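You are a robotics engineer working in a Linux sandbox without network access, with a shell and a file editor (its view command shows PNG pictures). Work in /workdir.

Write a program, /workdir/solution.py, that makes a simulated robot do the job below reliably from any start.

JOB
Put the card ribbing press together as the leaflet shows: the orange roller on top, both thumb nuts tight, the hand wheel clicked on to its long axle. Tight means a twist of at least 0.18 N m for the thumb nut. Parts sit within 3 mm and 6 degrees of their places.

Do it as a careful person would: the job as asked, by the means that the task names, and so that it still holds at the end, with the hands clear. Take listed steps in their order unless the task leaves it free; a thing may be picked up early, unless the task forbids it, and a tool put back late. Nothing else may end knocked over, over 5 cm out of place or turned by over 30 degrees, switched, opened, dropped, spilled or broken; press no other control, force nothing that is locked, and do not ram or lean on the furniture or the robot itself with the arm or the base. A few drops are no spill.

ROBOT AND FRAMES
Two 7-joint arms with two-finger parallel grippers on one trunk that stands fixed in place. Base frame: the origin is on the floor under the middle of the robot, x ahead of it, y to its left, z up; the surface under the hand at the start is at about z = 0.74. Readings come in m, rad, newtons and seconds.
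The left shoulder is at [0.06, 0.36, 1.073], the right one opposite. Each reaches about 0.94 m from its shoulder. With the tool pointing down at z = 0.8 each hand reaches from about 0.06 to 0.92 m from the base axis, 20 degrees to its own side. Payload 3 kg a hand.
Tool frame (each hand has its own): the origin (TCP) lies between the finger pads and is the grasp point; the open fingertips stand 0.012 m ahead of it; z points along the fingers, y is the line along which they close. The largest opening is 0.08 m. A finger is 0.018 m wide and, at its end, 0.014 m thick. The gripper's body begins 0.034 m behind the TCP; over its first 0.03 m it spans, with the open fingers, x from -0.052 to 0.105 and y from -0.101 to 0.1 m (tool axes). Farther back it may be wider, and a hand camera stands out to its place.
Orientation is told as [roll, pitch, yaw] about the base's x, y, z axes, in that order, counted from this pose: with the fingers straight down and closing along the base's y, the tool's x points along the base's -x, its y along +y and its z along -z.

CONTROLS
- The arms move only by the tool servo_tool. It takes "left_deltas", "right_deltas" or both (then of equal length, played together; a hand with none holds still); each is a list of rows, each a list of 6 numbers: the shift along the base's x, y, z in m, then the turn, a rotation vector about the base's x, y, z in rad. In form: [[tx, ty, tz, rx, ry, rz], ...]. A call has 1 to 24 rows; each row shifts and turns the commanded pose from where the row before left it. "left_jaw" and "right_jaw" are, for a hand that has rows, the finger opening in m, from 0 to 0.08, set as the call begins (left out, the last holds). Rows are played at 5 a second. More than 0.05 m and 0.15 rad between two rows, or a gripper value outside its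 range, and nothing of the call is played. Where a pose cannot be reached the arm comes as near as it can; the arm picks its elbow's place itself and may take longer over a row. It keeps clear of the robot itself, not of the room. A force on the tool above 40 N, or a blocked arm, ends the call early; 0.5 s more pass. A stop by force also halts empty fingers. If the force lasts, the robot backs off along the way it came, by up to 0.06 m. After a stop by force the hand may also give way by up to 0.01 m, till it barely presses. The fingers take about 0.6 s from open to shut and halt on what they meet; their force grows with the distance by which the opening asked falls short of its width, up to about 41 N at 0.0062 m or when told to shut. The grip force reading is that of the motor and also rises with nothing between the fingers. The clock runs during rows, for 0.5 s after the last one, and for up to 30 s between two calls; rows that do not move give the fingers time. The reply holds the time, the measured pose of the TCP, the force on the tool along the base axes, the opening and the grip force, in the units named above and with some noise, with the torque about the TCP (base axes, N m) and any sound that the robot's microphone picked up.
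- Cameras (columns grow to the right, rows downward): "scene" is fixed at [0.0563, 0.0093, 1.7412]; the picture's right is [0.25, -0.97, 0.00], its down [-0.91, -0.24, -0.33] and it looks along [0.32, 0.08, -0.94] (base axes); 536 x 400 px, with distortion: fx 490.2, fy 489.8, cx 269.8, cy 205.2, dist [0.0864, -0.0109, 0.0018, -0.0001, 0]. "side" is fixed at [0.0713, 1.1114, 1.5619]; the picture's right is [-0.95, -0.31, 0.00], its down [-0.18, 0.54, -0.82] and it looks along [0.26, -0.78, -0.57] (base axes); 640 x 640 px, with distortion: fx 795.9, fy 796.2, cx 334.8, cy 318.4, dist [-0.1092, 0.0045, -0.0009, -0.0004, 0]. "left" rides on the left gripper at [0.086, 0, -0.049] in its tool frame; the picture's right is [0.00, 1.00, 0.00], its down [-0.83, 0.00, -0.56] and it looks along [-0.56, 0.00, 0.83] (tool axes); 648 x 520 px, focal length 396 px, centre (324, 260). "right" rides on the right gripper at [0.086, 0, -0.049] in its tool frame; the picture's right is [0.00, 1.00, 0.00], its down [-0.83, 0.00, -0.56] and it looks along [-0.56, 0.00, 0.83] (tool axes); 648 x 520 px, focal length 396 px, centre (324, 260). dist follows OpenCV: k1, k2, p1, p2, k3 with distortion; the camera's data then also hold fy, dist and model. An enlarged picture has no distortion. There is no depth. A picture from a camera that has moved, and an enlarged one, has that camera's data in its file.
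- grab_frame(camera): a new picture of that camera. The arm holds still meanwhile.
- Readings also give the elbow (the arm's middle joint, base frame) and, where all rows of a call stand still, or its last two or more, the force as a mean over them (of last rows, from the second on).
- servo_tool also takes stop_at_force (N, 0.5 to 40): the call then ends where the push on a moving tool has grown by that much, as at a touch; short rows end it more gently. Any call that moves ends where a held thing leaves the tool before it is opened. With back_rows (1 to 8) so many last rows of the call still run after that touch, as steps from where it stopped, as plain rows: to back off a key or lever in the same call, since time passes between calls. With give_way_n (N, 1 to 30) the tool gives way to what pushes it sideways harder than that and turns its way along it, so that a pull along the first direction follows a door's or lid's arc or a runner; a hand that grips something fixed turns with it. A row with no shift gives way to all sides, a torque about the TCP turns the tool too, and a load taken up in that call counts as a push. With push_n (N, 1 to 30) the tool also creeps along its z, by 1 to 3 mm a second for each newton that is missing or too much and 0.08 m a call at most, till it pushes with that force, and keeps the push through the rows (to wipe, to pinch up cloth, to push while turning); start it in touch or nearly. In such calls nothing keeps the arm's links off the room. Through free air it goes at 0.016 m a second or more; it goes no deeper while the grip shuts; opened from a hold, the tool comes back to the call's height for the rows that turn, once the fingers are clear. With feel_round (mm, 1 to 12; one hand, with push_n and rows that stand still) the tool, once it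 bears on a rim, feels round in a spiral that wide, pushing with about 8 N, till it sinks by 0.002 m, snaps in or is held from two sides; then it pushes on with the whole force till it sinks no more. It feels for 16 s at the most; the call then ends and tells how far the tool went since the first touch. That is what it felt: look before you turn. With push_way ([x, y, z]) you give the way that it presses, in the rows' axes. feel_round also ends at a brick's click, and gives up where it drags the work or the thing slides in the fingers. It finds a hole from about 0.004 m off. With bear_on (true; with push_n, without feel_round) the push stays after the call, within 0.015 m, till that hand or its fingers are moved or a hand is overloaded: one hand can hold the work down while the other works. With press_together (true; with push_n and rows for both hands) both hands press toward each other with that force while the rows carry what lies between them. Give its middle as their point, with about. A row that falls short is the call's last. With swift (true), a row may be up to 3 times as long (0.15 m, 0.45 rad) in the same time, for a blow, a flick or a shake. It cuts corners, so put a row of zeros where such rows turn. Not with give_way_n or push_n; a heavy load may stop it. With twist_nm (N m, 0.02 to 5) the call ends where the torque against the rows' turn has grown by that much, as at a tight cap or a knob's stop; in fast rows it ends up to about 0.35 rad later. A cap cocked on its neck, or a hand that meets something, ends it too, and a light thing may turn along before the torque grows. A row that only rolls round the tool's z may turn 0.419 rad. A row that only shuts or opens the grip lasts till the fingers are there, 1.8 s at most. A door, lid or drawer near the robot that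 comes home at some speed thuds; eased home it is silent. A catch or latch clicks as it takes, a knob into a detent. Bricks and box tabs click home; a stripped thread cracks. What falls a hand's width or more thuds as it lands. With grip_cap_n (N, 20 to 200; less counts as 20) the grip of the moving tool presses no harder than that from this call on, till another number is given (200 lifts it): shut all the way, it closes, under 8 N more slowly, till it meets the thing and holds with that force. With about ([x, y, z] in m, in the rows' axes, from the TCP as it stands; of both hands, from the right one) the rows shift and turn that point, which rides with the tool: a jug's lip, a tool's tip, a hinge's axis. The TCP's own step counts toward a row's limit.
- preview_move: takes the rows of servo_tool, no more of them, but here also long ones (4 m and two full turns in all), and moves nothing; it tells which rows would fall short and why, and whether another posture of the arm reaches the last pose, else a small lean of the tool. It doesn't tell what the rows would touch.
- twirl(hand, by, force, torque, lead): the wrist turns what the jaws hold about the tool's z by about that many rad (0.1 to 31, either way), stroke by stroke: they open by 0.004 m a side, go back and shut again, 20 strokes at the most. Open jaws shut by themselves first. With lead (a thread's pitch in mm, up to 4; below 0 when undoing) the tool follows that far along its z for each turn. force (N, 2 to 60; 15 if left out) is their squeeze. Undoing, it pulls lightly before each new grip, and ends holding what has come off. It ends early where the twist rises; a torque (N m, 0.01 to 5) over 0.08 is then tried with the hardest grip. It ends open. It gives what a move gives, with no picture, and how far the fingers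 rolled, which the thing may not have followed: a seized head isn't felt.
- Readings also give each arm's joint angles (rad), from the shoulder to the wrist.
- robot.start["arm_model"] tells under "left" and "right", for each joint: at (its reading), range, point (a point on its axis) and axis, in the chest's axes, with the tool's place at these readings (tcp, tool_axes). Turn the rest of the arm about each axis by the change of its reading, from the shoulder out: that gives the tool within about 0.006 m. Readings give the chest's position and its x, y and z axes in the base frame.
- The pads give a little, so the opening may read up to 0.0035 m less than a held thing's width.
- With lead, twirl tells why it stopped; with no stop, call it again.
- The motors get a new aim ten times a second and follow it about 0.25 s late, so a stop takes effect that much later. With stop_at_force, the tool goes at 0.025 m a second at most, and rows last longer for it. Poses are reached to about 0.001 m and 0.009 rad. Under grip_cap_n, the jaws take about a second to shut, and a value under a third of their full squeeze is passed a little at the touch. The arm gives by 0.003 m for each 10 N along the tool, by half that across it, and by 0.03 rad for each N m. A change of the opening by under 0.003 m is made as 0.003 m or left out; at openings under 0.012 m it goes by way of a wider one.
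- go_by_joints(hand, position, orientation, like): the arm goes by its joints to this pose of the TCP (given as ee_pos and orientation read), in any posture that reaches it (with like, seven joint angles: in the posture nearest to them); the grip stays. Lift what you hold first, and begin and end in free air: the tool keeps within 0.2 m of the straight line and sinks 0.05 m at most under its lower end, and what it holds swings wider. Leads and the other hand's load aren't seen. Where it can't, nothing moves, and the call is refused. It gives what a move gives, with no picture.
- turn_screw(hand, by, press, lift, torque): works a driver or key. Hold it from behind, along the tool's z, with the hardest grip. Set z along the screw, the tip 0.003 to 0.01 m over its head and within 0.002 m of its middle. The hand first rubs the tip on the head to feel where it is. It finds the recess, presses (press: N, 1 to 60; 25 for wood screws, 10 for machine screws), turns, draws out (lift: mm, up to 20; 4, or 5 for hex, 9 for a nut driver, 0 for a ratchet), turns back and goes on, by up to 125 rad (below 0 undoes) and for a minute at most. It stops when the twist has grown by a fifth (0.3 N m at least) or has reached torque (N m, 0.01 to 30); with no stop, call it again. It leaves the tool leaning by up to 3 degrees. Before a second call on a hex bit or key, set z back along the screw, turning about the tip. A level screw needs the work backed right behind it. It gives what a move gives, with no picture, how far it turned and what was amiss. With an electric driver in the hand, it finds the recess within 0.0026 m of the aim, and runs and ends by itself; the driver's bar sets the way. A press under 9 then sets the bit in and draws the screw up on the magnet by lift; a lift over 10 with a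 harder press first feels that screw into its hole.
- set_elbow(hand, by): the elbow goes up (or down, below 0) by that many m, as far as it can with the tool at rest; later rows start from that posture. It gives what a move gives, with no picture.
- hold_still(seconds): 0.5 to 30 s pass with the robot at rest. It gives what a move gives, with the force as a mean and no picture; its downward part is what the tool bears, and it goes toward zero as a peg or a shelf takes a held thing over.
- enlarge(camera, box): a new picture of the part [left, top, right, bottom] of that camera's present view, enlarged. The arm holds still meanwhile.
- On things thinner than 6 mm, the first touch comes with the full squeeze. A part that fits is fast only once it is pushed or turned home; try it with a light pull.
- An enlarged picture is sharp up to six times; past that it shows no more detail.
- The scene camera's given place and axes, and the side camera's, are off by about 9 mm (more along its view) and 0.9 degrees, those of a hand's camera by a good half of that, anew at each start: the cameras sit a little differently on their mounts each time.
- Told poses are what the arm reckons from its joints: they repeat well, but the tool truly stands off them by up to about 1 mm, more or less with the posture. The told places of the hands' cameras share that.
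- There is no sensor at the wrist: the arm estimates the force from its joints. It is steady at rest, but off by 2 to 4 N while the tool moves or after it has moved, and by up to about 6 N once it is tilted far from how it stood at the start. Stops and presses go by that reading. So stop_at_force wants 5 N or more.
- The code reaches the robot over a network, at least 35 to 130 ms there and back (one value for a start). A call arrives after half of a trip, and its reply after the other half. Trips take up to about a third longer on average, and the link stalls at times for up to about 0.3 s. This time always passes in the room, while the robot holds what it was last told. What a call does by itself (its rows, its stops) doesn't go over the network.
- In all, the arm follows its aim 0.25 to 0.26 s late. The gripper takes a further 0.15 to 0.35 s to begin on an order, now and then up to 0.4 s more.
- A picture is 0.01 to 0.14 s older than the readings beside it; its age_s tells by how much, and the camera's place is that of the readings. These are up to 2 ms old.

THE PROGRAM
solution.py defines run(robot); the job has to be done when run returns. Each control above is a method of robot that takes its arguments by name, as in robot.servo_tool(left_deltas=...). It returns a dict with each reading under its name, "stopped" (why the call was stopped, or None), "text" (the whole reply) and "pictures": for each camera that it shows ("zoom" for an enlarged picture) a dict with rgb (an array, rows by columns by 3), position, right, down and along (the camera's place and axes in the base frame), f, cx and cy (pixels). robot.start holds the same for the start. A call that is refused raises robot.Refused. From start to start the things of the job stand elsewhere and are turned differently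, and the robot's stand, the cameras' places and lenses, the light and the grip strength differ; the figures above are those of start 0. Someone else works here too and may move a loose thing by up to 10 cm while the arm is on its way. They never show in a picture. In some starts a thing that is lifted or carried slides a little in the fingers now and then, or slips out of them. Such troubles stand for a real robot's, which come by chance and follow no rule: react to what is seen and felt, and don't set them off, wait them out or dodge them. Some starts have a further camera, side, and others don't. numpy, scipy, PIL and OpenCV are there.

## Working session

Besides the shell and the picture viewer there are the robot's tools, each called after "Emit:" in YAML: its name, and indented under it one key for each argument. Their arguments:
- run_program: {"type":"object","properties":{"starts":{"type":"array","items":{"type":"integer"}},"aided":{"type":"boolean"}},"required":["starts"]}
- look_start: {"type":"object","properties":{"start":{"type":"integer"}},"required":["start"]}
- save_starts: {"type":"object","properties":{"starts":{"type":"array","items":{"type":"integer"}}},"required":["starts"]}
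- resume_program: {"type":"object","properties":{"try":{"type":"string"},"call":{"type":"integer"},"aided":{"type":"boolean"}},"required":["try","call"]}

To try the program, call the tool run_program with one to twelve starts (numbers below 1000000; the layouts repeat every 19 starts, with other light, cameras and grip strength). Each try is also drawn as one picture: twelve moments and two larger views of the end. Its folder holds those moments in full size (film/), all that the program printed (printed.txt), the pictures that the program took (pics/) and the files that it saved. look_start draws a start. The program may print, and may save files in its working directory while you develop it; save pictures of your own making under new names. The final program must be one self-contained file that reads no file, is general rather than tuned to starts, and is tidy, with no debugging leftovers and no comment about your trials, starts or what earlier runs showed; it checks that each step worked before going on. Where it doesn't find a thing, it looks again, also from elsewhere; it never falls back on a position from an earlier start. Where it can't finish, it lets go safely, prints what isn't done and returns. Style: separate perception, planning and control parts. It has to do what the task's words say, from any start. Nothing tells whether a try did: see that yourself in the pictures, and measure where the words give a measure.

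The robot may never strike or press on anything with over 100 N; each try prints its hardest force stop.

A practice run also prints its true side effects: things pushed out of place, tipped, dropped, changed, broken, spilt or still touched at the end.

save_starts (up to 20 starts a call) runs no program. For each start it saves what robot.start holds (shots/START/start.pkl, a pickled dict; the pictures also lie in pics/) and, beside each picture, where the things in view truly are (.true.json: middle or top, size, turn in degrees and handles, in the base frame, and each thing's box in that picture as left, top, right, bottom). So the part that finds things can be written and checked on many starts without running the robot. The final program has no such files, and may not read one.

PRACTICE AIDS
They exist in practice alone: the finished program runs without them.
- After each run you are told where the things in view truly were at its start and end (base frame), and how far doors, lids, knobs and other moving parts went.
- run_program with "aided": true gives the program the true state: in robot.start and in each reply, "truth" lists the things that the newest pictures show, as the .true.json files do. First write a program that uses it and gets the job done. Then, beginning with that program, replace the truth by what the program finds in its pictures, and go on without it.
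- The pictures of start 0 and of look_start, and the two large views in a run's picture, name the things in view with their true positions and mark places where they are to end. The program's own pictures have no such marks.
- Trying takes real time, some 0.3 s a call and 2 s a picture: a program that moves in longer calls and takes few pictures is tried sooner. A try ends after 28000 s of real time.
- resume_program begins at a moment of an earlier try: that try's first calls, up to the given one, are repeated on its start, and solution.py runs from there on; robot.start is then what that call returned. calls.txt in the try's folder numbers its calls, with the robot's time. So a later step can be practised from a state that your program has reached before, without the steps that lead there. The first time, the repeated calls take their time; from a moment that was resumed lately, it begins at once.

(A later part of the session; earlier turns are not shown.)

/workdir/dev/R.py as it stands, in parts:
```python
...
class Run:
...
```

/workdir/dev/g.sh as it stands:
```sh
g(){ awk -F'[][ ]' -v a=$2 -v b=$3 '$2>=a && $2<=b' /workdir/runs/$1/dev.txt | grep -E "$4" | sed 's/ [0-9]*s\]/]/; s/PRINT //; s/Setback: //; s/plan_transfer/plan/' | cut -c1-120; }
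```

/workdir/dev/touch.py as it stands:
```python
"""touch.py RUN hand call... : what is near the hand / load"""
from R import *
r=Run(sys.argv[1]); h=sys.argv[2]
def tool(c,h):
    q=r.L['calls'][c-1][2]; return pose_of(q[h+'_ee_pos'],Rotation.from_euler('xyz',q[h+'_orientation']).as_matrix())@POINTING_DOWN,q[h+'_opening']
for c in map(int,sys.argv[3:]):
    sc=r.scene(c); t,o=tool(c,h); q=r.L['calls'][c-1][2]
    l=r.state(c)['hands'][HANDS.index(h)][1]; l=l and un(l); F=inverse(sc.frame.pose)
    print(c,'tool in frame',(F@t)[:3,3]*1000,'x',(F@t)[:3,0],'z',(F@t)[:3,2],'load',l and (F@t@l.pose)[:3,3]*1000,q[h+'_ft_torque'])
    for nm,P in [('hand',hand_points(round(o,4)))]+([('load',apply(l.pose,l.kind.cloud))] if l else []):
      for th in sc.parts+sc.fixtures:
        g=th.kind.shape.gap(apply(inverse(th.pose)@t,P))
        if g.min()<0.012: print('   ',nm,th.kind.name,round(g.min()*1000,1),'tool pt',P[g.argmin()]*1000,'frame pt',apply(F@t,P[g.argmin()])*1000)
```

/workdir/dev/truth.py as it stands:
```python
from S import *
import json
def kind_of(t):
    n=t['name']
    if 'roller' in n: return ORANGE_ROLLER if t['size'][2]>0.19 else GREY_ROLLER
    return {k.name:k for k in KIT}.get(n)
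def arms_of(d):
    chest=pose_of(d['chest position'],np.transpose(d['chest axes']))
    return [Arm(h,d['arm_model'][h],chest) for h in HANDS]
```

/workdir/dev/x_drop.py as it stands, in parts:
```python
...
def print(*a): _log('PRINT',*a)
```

```bash
cd /workdir && ls runs/029_start81 | grep -v '^o[0-9]' ; cd dev; . g.sh; g 029_start81 405 445 . | head -70; python touch.py 029_start81 left 421 428 435 442
```

```text
calls.txt
dev.txt
film
film.png
log.pkl
pics
printed.txt
solution.py
[407] find_in_hand wheel m=0.92 n=86 d=0.0/0.1  
[407] find_frame frame m=0.75 n=188 d=2.4/0.3  
[410] find_in_hand wheel m=0.92 n=84 d=0.3/1.5  
[410] find_frame frame m=0.78 n=279 d=0.5/0.2  
[410] plan_brace press frame 3.1 right hold [-45   0   4] gc 0.0 tilt 30  
[413] find_frame frame m=0.73 n=54 d=0.8/0.3  
[414] feel brace short 0.4 F [4.5 0.8 0.7] 
[415] set_jaw right 55.8 40.3N 
[417] find_in_hand wheel m=0.95 n=86 d=0.2/1.1  
[417] find_frame frame m=0.71 n=111 d=0.6/0.3  
[420] find_in_hand wheel m=0.94 n=86 d=0.1/0.2  
[420] find_frame frame m=0.75 n=246 d=0.0/0.0  
[421]   stopped: stopped in row 5 (left hand): the force on the tool changed by as much as was asked; the commanded pose
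[421] feel click_on short 19.0 F [-1.   0.7 -1.3] 
[424] find_in_hand wheel m=0.90 n=85 d=0.1/0.9  
[424] find_frame frame m=0.61 n=122 d=1.1/0.2  
[427] find_in_hand wheel m=0.94 n=85 d=0.2/0.8  
[427] find_frame frame m=0.65 n=257 d=1.1/0.1  
[428]   stopped: stopped in row 5 (left hand): the force on the tool changed by as much as was asked; the commanded pose
[428] feel click_on short 18.7 F [-2.   0.9 -0.6] 
[431] find_in_hand wheel m=0.95 n=87 d=0.1/1.1  
[431] find_frame frame m=0.71 n=187 d=0.5/0.2  
[434] find_in_hand wheel m=0.94 n=83 d=0.2/0.7  
[434] find_frame frame m=0.77 n=305 d=0.2/0.2  
[435]   stopped: stopped in row 5 (left hand): the force on the tool changed by as much as was asked; the commanded pose
[435] feel click_on short 18.7 F [-1.7  1.6 -1.8] 
[438] find_in_hand wheel m=0.91 n=83 d=0.1/0.0  
[438] find_frame frame m=0.71 n=117 d=1.4/0.3  
[441] find_in_hand wheel m=0.93 n=82 d=0.1/0.6  
[441] find_frame frame m=0.76 n=251 d=1.6/0.4  
[442]   stopped: stopped in row 5 (left hand): the force on the tool changed by as much as was asked; the commanded pose
[442] feel click_on short 18.6 F [-1.4  0.8 -0.9] 
[443] the hand wheel does not click on
421 tool in frame [-117.4     2.75   76.79] x [-0.97  0.01 -0.25] z [ 0.25 -0.01 -0.97] load [-116.12    2.73   73.38] [-0.08, -0.11, -0.11]
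    load orange roller -2.9 tool pt [-11.25  -4.37   5.59] frame pt [-105.14   -1.71   74.19]
428 tool in frame [-117.02    2.74   76.99] x [-0.98  0.01 -0.22] z [ 0.22 -0.01 -0.98] load [-116.16    2.7    73.61] [-0.2, -0.09, -0.07]
    load orange roller -2.8 tool pt [-11.03  -4.38   5.12] frame pt [-105.19   -1.78   74.42]
435 tool in frame [-117.32    2.14   74.9 ] x [-0.97  0.01 -0.23] z [ 0.23 -0.01 -0.97] load [-116.12    2.09   71.61] [-0.27, -0.24, -0.03]
    load orange roller -2.9 tool pt [-11.9   -0.59   2.74] frame pt [-105.13    1.4    74.94]
442 tool in frame [-117.3     2.77   78.97] x [-0.98  0.01 -0.22] z [ 0.22 -0.   -0.98] load [-116.09    2.77   75.55] [-0.24, -0.19, -0.11]
    load orange roller -1.9 tool pt [-10.3   -1.28  10.  ] frame pt [-105.11    1.32   71.42]
```

```bash
cd /workdir && sed -n 1,330p src/c_perception.py
```

```text
# ======================================================================================
# Perception
# ======================================================================================

NOMINAL_MOUNT = pose_of((0.086, 0, -0.0485)) @ turn(y=-0.5972) @ turn(z=np.pi / 2)
PICTURE_SIZE = np.array([648, 520])
FOCAL_LENGTH = 396
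FINGER_BOXES = ((0, 335, 230, 520), (418, 335, 648, 520))
FAIR_MATCH = 0.42


class View:
    """A picture with the pose of its camera, and the shapes known to stand in front of it."""

    def __init__(self, picture, pose, blockers=()):
        self.rgb = picture["rgb"]
        self.image = cv2.GaussianBlur(self.rgb.astype(np.float32), (0, 0), 0.8)
        self.focal = float(picture["f"])
        self.centre = np.array([picture["cx"], picture["cy"]]) - 0.5
        self.size = np.array(self.rgb.shape[1::-1])
        self.pose = pose
        self.blockers = list(blockers)

    @property
    def eye(self):
        return self.pose[:3, 3]

    def project(self, points):
        local = apply(inverse(self.pose), points)
        return self.focal * local[..., :2] / np.maximum(local[..., 2:], 5 * MM) + self.centre

    def shows(self, pixels, border=4):
        return np.all((pixels >= border) & (pixels <= self.size - 1 - border), axis=-1)

    def on_level(self, pixels, height):
        """The points at this height that the pixels show."""
        flat = (np.asarray(pixels) - self.centre) / self.focal
        rays = flat @ self.pose[:3, :2].T + self.pose[:3, 2]
        return self.eye + rays * (height - self.eye[2]) / np.minimum(rays[..., 2:], -0.01)

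    def scale_at(self, point):
        """Pixels to the metre."""
        return self.focal / max(apply(inverse(self.pose), point)[2], 0.02)

    def silhouette(self, bodies, grow=0, among=()):
        """The pixels that the bodies cover, save where the bodies that they lie among stand over them."""
        mask = np.zeros(self.size[::-1], np.uint8)
        solids = [(apply(pose, solid.corners), value) for value, group in enumerate((among, bodies))
                  for shape, pose in group for solid in shape.solids]
        for corners, value in sorted(solids, key=lambda solid: solid[0][:, 2].max()):
            pixels = np.clip(self.project(corners), -20000, 20000)
            cv2.fillConvexPoly(mask, cv2.convexHull(np.round(pixels).astype(np.int32)), value)
        return cv2.dilate(mask, np.ones((2 * grow + 1,) * 2, np.uint8)) > 0

    def unblocked(self, points, bodies):
        free = np.ones(len(points), bool)
        for shape, pose in bodies:
            back = inverse(pose)
            free[free] = ~shape.hides(apply(back, points[free]), apply(back, self.eye), 0.3 * MM)
        return free


def sample(image, pixels):
    """The image's values at the nearest pixels."""
    limit = np.array(image.shape[1::-1]) - 1
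    at = np.clip(np.round(pixels).astype(int), 0, limit)
    return image[at[..., 1], at[..., 0]]


# ---------- Fitting a model's edges to the edges in pictures

def visible_edges(shape, pose, view, others):
    """The indices of the shape's edge points that the view should show."""
    index, _ = shape.seen_from(apply(inverse(pose), view.eye))
    index = index[view.shows(view.project(apply(pose, shape.points[index])))]
    points = apply(pose, shape.points[index])
    end_on = np.abs(np.sum(unit(points - view.eye) * (shape.tangents[index] @ pose[:3, :3].T), axis=1)) > 0.95
    return index[~end_on & view.unblocked(points, view.blockers + list(others))]


def match_edges(view, points, tangents, reach):
    """Looks for an edge across each model edge, reach pixels far. Points are in the camera's axes.

    Gives the edges' normals in the picture, the offsets along them and the strengths.
    """
    flat = points[:, :2] / points[:, 2:]
    along = unit(tangents[:, :2] - flat * tangents[:, 2:])
    normals = along[:, ::-1] * (1, -1)
    step = max(0.5, reach / 14)
    steps = np.arange(-int(reach / step) - 2, int(reach / step) + 3) * step
    grid = ((view.focal * flat + view.centre)[:, None, None] + normals[:, None, None] * steps[:, None, None]
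            + along[:, None, None] * np.array([[-1.5], [1.5]])).astype(np.float32).reshape(len(points), -1, 2)
    values = cv2.remap(view.image, grid[..., 0], grid[..., 1], cv2.INTER_LINEAR, borderMode=cv2.BORDER_REPLICATE)
    one, two = values[:, 0::2], values[:, 1::2]
    profile = (one + two) / 2
    across = np.linalg.norm(profile[:, 2:] - profile[:, :-2], axis=2)
    askew = np.linalg.norm(one - two, axis=2)[:, 2:-2] / 3
    middle = across[:, 1:-1]
    peaks = np.where((middle >= across[:, :-2]) & (middle > across[:, 2:]), np.maximum(middle - 2 * askew, 0), 0)
    best = (np.sqrt(peaks) * np.exp(-0.5 * (steps[2:-2] / (0.6 * reach)) ** 2)).argmax(axis=1)
    rows = np.arange(len(best))
    a, b, c = (across[rows, best + k] for k in range(3))
    offsets = steps[best + 2] + 0.5 * step * np.clip((a - c) / np.minimum(a - 2 * b + c, -1e-6), -1, 1)
    return normals, offsets, peaks[rows, best]


@dataclass
class Fit:
    pose: np.ndarray
    match: float  # the share of the expected edges that the pictures bear out
    edges: int


def best_fit(fits):
    return max(fits, key=lambda found: found.match, default=Fit(np.eye(4), 0.0, 0))


def fit(shape, pose, views, reach, others=(), slack=(0.02, 0.02, 0.02, 0.5, 0.5, 0.5), slack_axes=None, swell=0.2 * MM):
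    """Moves the shape, by about reach at most, till its edges lie on those in the views.

    slack tells how far each shift and turn may be expected to go, along slack_axes or its own axes.
    swell tells by how much blur and glare may make the shape look thicker or thinner than it is.
    """
    first, swollen = pose, 0.0
    axes = np.eye(3) if slack_axes is None else pose[:3, :3].T @ slack_axes[:3, :3]
    axes = block_diag(axes, axes, 1)
    stiffness = axes @ np.diag(1 / np.square([*slack, swell])) @ axes.T
    scales = [view.scale_at(pose[:3, 3]) for view in views]
    stages = int(np.ceil(np.log2(max(reach * max(scales) / 2.5, 1)))) + 1
    outward = unit(shape.normal_a + shape.normal_b)
    hits = []
    for stage in range(stages):
        seen = [visible_edges(shape, pose, view, others) for view in views]
        for _ in range(3):
            hessian, gradient, hits = stiffness.copy(), -stiffness @ np.r_[as_six(inverse(first) @ pose), swollen], []
            for view, index, scale in zip(views, seen, scales):
                if len(index) == 0:
                    continue
                close = max(shape.tolerance * min(scale, 5000), 1)
                pixels = max(reach * scale / 2 ** stage, close + 0.5, 2.5)
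                local = inverse(view.pose) @ pose
                points = apply(local, shape.points[index] + swollen * outward[index])
                normals, offsets, strength = match_edges(view, points, shape.tangents[index] @ local[:3, :3].T, pixels)
                slope = np.c_[normals, -np.sum(normals * points[:, :2], axis=1) / points[:, 2]]
                slope = view.focal / points[:, 2:] * slope @ local[:3, :3]
                slope = np.c_[slope, np.cross(shape.points[index], slope), np.sum(slope * outward[index], axis=1)]
                weights = np.clip((strength - 1) / 15, 0, 1) / (pixels * (1 + (offsets / (0.35 * pixels)) ** 2)) ** 2
                hessian += slope.T @ (slope * weights[:, None])
                gradient += slope.T @ (weights * offsets)
                hits.append(np.clip((strength - 1) / 4, 0, 1) * (np.abs(offsets) < close))
            step = np.linalg.solve(hessian, gradient)
            pose, swollen = pose @ nudge(step[:6]), swollen + step[6]
    hits = np.concatenate(hits + [np.zeros(1)])
    return Fit(pose, float(hits.mean()), len(hits) - 1)


# ---------- Searching for a shape whose pose is unknown

DIRECTIONS = 16


def edge_maps(image, mask=None):
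    """For each direction, how much of an edge facing that way lies near each pixel.

    A second set of maps follows the first; it also rewards a border of the mask that faces that way.
    """
    dx, dy = cv2.Sobel(image, -1, 1, 0) / 8, cv2.Sobel(image, -1, 0, 1) / 8
    near = np.ones((3, 3), np.uint8)
    plain, borders = [], []
    for a in np.arange(DIRECTIONS) * 2 * np.pi / DIRECTIONS:
        c, s = np.float32(np.cos(a)), np.float32(np.sin(a))
        edge = np.linalg.norm(c * dx + s * dy, axis=2) - 1.5 * np.linalg.norm(c * dy - s * dx, axis=2)
        plain.append(cv2.blur(cv2.dilate(np.clip(edge / 10, 0, 1), near), (3, 3)))
        if mask is None:
            borders.append(plain[-1])
        else:
            inside, outside = (cv2.warpAffine(mask, np.float32([[1, 0, k * c], [0, 1, k * s]]), mask.shape[::-1],
                                              borderMode=cv2.BORDER_REPLICATE) for k in (3, -3))
            borders.append(plain[-1] + inside - outside)
    return np.array(plain + borders)


def template(kind, pose, view):
    """The edges that the part would show: their pixels, and which edge map each belongs to."""
    shape = kind.shape
    key = tuple(np.round(5 * unit(apply(inverse(pose), view.eye))))
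    if key not in kind.aspects:
        eye = 0.5 * unit(key)
        index, outline = shape.seen_from(eye)
        length = np.linalg.norm(np.cross(shape.tangents[index], unit(eye)), axis=1) * shape.lengths[index]
        picks = np.searchsorted(np.cumsum(length), (np.arange(90) + 0.5) / 90 * length.sum())
        kind.aspects[key] = index[picks], outline[picks]
    index, outline = kind.aspects[key]
    points = apply(pose, shape.points[index])
    pixels = view.project(points)
    along = view.project(points + MM * shape.tangents[index] @ pose[:3, :3].T) - pixels
    outward = view.project(points + MM * (shape.normal_a + shape.normal_b)[index] @ pose[:3, :3].T) - pixels
    normals = along[:, ::-1] * (1, -1)
    normals *= np.where(np.sum(normals * outward, axis=1) < 0, -1, 1)[:, None]
    bins = np.round(np.arctan2(normals[:, 1], normals[:, 0]) * DIRECTIONS / (2 * np.pi)).astype(int) % DIRECTIONS
    return pixels, bins + DIRECTIONS * outline


def lying_orientations(kind, leaning):
    """The ways in which a part can lie: flat, or leaning on something."""
    leans = [turn(*(22 * DEG * np.array([np.cos(a), np.sin(a), 0]))) for a in np.arange(6) * np.pi / 3]
    found = {}
    for rest, lean, yaw in itertools.product(kind.rests, leans if leaning else [np.eye(4)], np.arange(0, 360, 9)):
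        pose = turn(z=yaw * DEG) @ lean @ swing(unit(rest), UP)
        sideways = () if kind.round else np.outer(pose[:3, 0], pose[:3, 0]).ravel()
        found.setdefault(tuple(np.round(np.r_[pose[:3, 2], sideways] * 12)), pose)
    return list(found.values())


def sweep(maps, pixels, bins, places):
    """The best score of a template over the places, and which place has it."""
    _, height, width = maps.shape
    offsets = np.round(pixels).astype(int)
    flat = (bins * height + offsets[:, 1]) * width + offsets[:, 0]
    scores = maps.take(flat + (places[:, 1] * width + places[:, 0])[:, None], mode="clip").sum(axis=1)
    return scores.max() / (len(bins) + np.sum(bins >= DIRECTIONS)), places[scores.argmax()]


def explained(kind, pose, view, inside):
    """The share of the edges in the picture, inside the part's outline, that its model accounts for."""
    scale = view.scale_at(pose[:3, 3])
    dx, dy = (np.linalg.norm(cv2.Sobel(view.image, -1, *order), axis=2) / 8 for order in ((1, 0), (0, 1)))
    edges = np.clip(np.hypot(dx, dy) / 5 - 1, 0, 1) * inside
    index = visible_edges(kind.shape, pose, view, ())
    columns, rows = np.round(view.project(apply(pose, kind.shape.points[index]))).astype(int).T
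    elsewhere = np.ones(inside.shape, np.uint8)
    elsewhere[rows, columns] = 0
    near = cv2.distanceTransform(elsewhere, cv2.DIST_L2, 3) < 2 + 0.5 * MM * scale
    return (edges * near).sum() / (edges.sum() + 1)


def fit_lying(kind, pose, view, others):
    return fit(kind.shape, pose, [view], 1.5 * MM + 0.07 * kind.shape.radius, others,
               (0.02, 0.02, 0.003, 0.3, 0.3, 0.5), np.eye(4), 0.1 * MM)


def try_guess(kind, pose, view, mask, others):
    """Fits a lying part from a guess, and marks the fit down for colours, edges and neighbours that speak against it."""
    found = fit_lying(kind, pose, view, others)
    body, scale = [(kind.shape, found.pose)], view.scale_at(found.pose[:3, 3])
    shown = ~view.silhouette(view.blockers + list(others))
    inside = view.silhouette(body)
    rim = view.silhouette(body, round(4 * MM * scale)) & ~inside & shown
    coloured = (mask & inside).sum() / max((inside & shown).sum(), 0.5 * inside.sum(), 1)
    points = apply(found.pose, kind.cloud[::len(kind.cloud) // 200 + 1])
    in_view = view.shows(view.project(points)).mean()
    sunk_in = sum(np.mean(shape.gap(apply(inverse(at), points)) < -2.5 * MM) for shape, at in others)
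    found.match *= min(1.0, coloured / (0.6 if kind is ORANGE_ROLLER else 0.8)) * min(1.0, in_view / 0.7)
    found.match *= (1 - 0.5 * (mask & rim).sum() / (rim.sum() + 1)) / (1 + 6 * sunk_in)
    if kind.colour == "brass":
        found.match *= min(1.0, 0.1 + explained(kind, found.pose, view, inside & shown))
    return found


def search(kind, view, mask, region, floor, leaning, others):
    """The best fit of a part that lies on this floor with its middle in the region; mask marks its colour."""
    middle = view.on_level(np.argwhere(region).mean(axis=0)[::-1], floor)
    zoom = min(1.0, (28 + 180 * kind.shape.radius) / (kind.shape.radius * view.scale_at(middle)))
    image, small_mask, small_region = (
        cv2.copyMakeBorder(cv2.resize(np.float32(a), None, fx=zoom, fy=zoom, interpolation=cv2.INTER_AREA),
                           *[60] * 4, border)
        for a, border in ((view.rgb, cv2.BORDER_REPLICATE), (mask, cv2.BORDER_REPLICATE), (region, cv2.BORDER_CONSTANT)))
    maps = edge_maps(image, small_mask)
    places = 2 * np.argwhere(small_region[::2, ::2] > 0)[:, ::-1]
    places = places[::len(places) // 900 + 1]
    guesses = []
    for orientation in lying_orientations(kind, leaning) if len(places) else ():
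        height = floor - (kind.shape.corners @ orientation[2, :3]).min()
        pose = pose_of(view.on_level(view.project(middle), height), orientation[:3, :3])
        pixels, bins = template(kind, pose, view)
        score, place = sweep(maps, (pixels - view.project(middle)) * zoom, bins, places)
        guesses.append((score, pose_of(view.on_level((place - 59.5) / zoom - 0.5, height), orientation[:3, :3])))
    guesses.sort(key=lambda guess: -guess[0])
    distinct = []
    for _, pose in guesses:
        if len(distinct) < 6 and not any(distance(pose, other) < 0.3 * kind.shape.radius
                                         and kind.turned(pose, other) < 14 * DEG for other in distinct):
            distinct.append(pose)
    found = best_fit(try_guess(kind, pose, view, mask, others) for pose in distinct)
    return best_fit([found, try_guess(kind, found.pose, view, mask, others)]) if found.match else found


def search_depth(kind, found, view, mask, others):
    """The best fit along the line of sight, for a part that may be propped up to any height."""
    ray = view.eye - found.pose[:3, 3]
    guesses = [shift(*share * ray) @ found.pose for share in np.arange(-0.06, 0.13, 0.02)]
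    return best_fit([found] + [try_guess(kind, guess, view, mask, others) for guess in guesses
                               if apply(guess, kind.shape.corners)[:, 2].min() > TABLE_HEIGHT + BOARD_THICKNESS / 2])


# ---------- The hand camera's place, from the fingers that it shows

def fit_mount(wide, close_ups, opening):
    """The camera's pose in the tool's axes, from pictures of the empty fingers."""
    fingers = Kind("fingers", Shape([apply(pose, solid.corners) for pose in finger_poses(opening)
                                     for solid in FINGER.solids], spacing=0.8 * MM), spacing=0.02)
    fingers.shape.keep_edges(fingers.shape.points[:, 2] > -6 * MM)
    view = View(wide, NOMINAL_MOUNT)
    maps = np.pad(edge_maps(cv2.resize(view.image, None, fx=0.5, fy=0.5, interpolation=cv2.INTER_AREA)),
                  ((0, 0), (80, 80), (80, 80)), constant_values=0.3)
    maps[DIRECTIONS:] *= 2
    origin = view.project(np.zeros(3))
    places = np.round(origin / 2).astype(int) + 80 + np.argwhere(np.ones((91, 91))) - 45
    guesses = []
    for depth, roll in itertools.product(np.arange(-24, 25, 1.5) * MM, (-0.02, 0, 0.02)):
        view.pose = shift(*(depth * unit(NOMINAL_MOUNT[:3, 3]))) @ NOMINAL_MOUNT @ turn(z=roll)
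        pixels, bins = template(fingers, np.eye(4), view)
        here = view.project(np.zeros(3))
        score, place = sweep(maps, (pixels - here) / 2, bins, places)
        moved = ((place - 79.5) * 2 - 0.5 - here) / view.scale_at(np.zeros(3))
        guesses.append((score, view.pose @ shift(*-moved)))
    fits = []
    for _, mount in sorted(guesses, key=lambda guess: -guess[0])[:4]:
        views = [View(picture, mount) for picture in [wide] + close_ups]
        found = fit(fingers.shape, np.eye(4), views, 2 * MM, slack=(0.01,) * 3 + (0.008,) * 3, swell=0.01 * MM)
        found = fit(fingers.shape, found.pose, views, 0.5 * MM, slack=(0.01,) * 3 + (0.008,) * 3, swell=0.01 * MM)
        fits.append(Fit(inverse(found.pose) @ mount, found.match, found.edges))
    return best_fit(fits)


# ---------- Colours, the board and the leaflet

def with_glare(mask, pale):
```

```bash
cd /workdir/dev; python touch.py 029_start81 left 416 417 419 420 421 422 423 426 427| grep -v "^    "; sed -n 418,424p ../runs/029_start81/calls.txt | cut -c1-400; cat R.py; python - <<'E'
from R import *
r=Run('029_start81')
for c in (419,421):
    print(r.L['calls'][c-1][1]); print(r.L['calls'][c-1][2]['text'][:1500])
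E
```

```text
416 tool in frame [-171.1    42.65   97.17] x [-0.98  0.01 -0.22] z [ 0.22  0.   -0.98] load [-170.09   42.65   93.86] [-0.16, -0.13, -0.26]
418 1145.3 s servo_tool
419 1146.7 s servo_tool
420 1146.8 s grab_frame
421 1148.6 s servo_tool
422 1150.1 s servo_tool
423 1153.1 s servo_tool
424 1153.2 s grab_frame
from truth import *
SEATS=LOWER_BLOCK_SEATS+GREY_ROLLER_SEATS+PLATFORM_SEATS+UPPER_BLOCK_SEATS+ORANGE_ROLLER_SEATS+PLATE_SEATS+NUT_SEATS+WHEEL_SEATS
KINDS=list(KIT)+[BOARD,LEAFLET_SPACE,ROLLER_CRADLE,WHEEL_CRADLE]
def un(t): return Thing(KINDS[t[0]],np.array(t[1]),None if t[2] is None else SEATS[t[2]])
class Run:
    def __init__(s,name):
        s.name=name; s.L=pickle.load(open(f'/workdir/runs/{name}/log.pkl','rb')); s.V={v['call']:v for v in s.L['views']}
        fs=[f for f in sorted(glob.glob(f'/workdir/runs/{name}/pics/*.png'),key=lambda f:int(os.path.basename(f).split('_')[0]))]
        cs=[i+1 for i,c in enumerate(s.L['calls']) if c[3]]; s.files=dict(zip(cs[::-1],fs[::-1]))
        s.arms=[Arm(h,s.L['model'][h],shift(z=1.073)) for h in HANDS]
    def pic(s,c): return dict(s.L['calls'][c-1][3][0],rgb=cv2.imread(s.files[c])[:,:,::-1].copy())
    def view(s,c):
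        v=s.V[c]; return View(s.pic(c),v['pose'],[(FINGER,v['tool']@p) for p in finger_poses(v['opening'])])
    def state(s,c): return [x for x in s.L['states'] if x['call']==c][-1]
    def scene(s,c):
        b,fx,ps=s.state(c)['scene']; sc=Scene(np.array(b),np.array(fx[1][1])); sc.fixtures=[un(t) for t in fx]; sc.parts=[un(t) for t in ps]; return sc
    def load(s,c):
        l=s.state(c)['hands'][HANDS.index(s.V[c]['hand'])][1]; return l and un(l)
    def truth(s,c): return s.L['calls'][c-1][2].get('truth')
{'left_deltas': [[0.007461821755431197, -0.0003815570666491769, -0.00010145931285010512, 0.0010286829580812714, 0.001257232612178322, 0.0004098942228219905], [0.014923643510862339, -0.0007631141332983399, -0.00020291862570032126, 0.0020573659161625397, 0.002514465224356614, 0.0008197884456440092], [0.007461821755431197, -0.0003815570666491769, -0.00010145931285010512, 0.0010286829580812714, 0.0012572326121782936, 0.00040989422282199583], [0.0, 0.0, 0.0, 0.0, 0.0, 0.0]]}
time: 1146.7
left_ee_pos: [0.4299, 0.0636, 0.825]
left_orientation: [0.005, -0.248, -0.045]
left_wrist_force: [-1.3, 0.8, -1.0]
left_ft_torque: [-0.28, -0.25, -0.14]
left_opening: 0.051
left_grasp_force: 40.0
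left_joint angles: [0.379, 0.278, 0.209, 2.517, -0.937, 0.232, 1.435]
left_elbow: [0.2061, 0.2832, 1.3552]
right_ee_pos: [0.6022, 0.0552, 0.8478]
right_orientation: [0.005, 0.525, -0.04]
right_wrist_force: [4.7, 0.6, 4.0]
right_ft_torque: [-0.36, 0.26, 0.08]
right_opening: 0.0558
right_grasp_force: 40.3
right_joint angles: [0.269, 1.054, 0.506, 1.089, -0.113, 1.491, 0.707]
right_elbow: [0.3488, -0.239, 1.166]
left joints allow a turn about the tool's z of: [5.236, -2.269]
chest position: [0.0001, 0.0001, 1.0729]
chest axes: [[1.0, 0.0, 0.0], [0.0, 1.0, 0.0], [0.0, 0.0, 1.0]]
{'left_deltas': [[0.0022574889003151855, 0.0002773296900058092, 0.00045722903966305406, -0.0031071705865376277, -0.0003453477189279357, 0.000770361440995594], [0.004596794100336754, 6.445279778348467e-05, 0.0002921430615474563, -0.0020352137416832705, -0.00022620464620329745, 0.0005045909605253568], [0.004636638220955169, -0.00017427530725586116, -1.0921177730049969e-05, 0.0, 0.0, 0.0], [0.004636638220955169, -0.00017427530725587503, -1.0921177730160991e-05, 0.0, 0.0, 0.0], [0.004636638220955169, -0.00017427530725587503, -1.0921177730049969e-05, 0.0, 0.0, 0.0], [0.004636638220955169, -0.00017427530725587503, -1.0921177730049969e-05, 0.0, 0.0, 0.0], [0.0023183191104775847, -8.713765362793058e-05, -5.460588865080496e-06, 0.0, 0.0, 0.0]], 'stop_at_force': 8}
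time: 1148.6
left_ee_pos: [0.4386, 0.0639, 0.8253]
left_orientation: [-0.004, -0.249, -0.043]
left_wrist_force: [-1.0, 0.7, -1.3]
left_ft_torque: [-0.08, -0.11, -0.11]
left_opening: 0.051
left_grasp_force: 39.6
left_joint angles: [0.37, 0.29, 0.206, 2.501, -0.93, 0.223, 1.415]
left_elbow: [0.2101, 0.2841, 1.353]
right_ee_pos: [0.6022, 0.0552, 0.8478]
right_orientation: [0.005, 0.525, -0.04]
right_wrist_force: [4.7, 1.4, 1.9]
right_ft_torque: [0.73, 0.13, -0.31]
right_opening: 0.0558
right_grasp_force: 40.2
right_joint angles: [0.269, 1.054, 0.506, 1.089, -0.113, 1.491, 0.707]
right_elbow: [0.3488, -0.239, 1.166]
left joints allow a turn about the tool's z of: [5.236, -2.269]
chest position: [0.0001, 0.0001, 1.0729]
chest axes: [[1.0, 0.0, 0.0], [0.0, 1.0, 0.0], [0.0, 0.0, 1.0]]
stopped in row 5 (left hand): the force on the tool changed by as much as was asked; the commanded pose now lies on the row's line, as far along as the tool gotTraceback (most recent call last):
  File "/workdir/dev/touch.py", line 7, in <module>
    sc=r.scene(c); t,o=tool(c,h); q=r.L['calls'][c-1][2]
                       ~~~~^^^^^
  File "/workdir/dev/touch.py", line 5, in tool
    q=r.L['calls'][c-1][2]; return pose_of(q[h+'_ee_pos'],Rotation.from_euler('xyz',q[h+'_orientation']).as_matrix())@POINTING_DOWN,q[h+'_opening']
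                                           ~^^^^^^^^^^^^^
KeyError: 'left_ee_pos'
```

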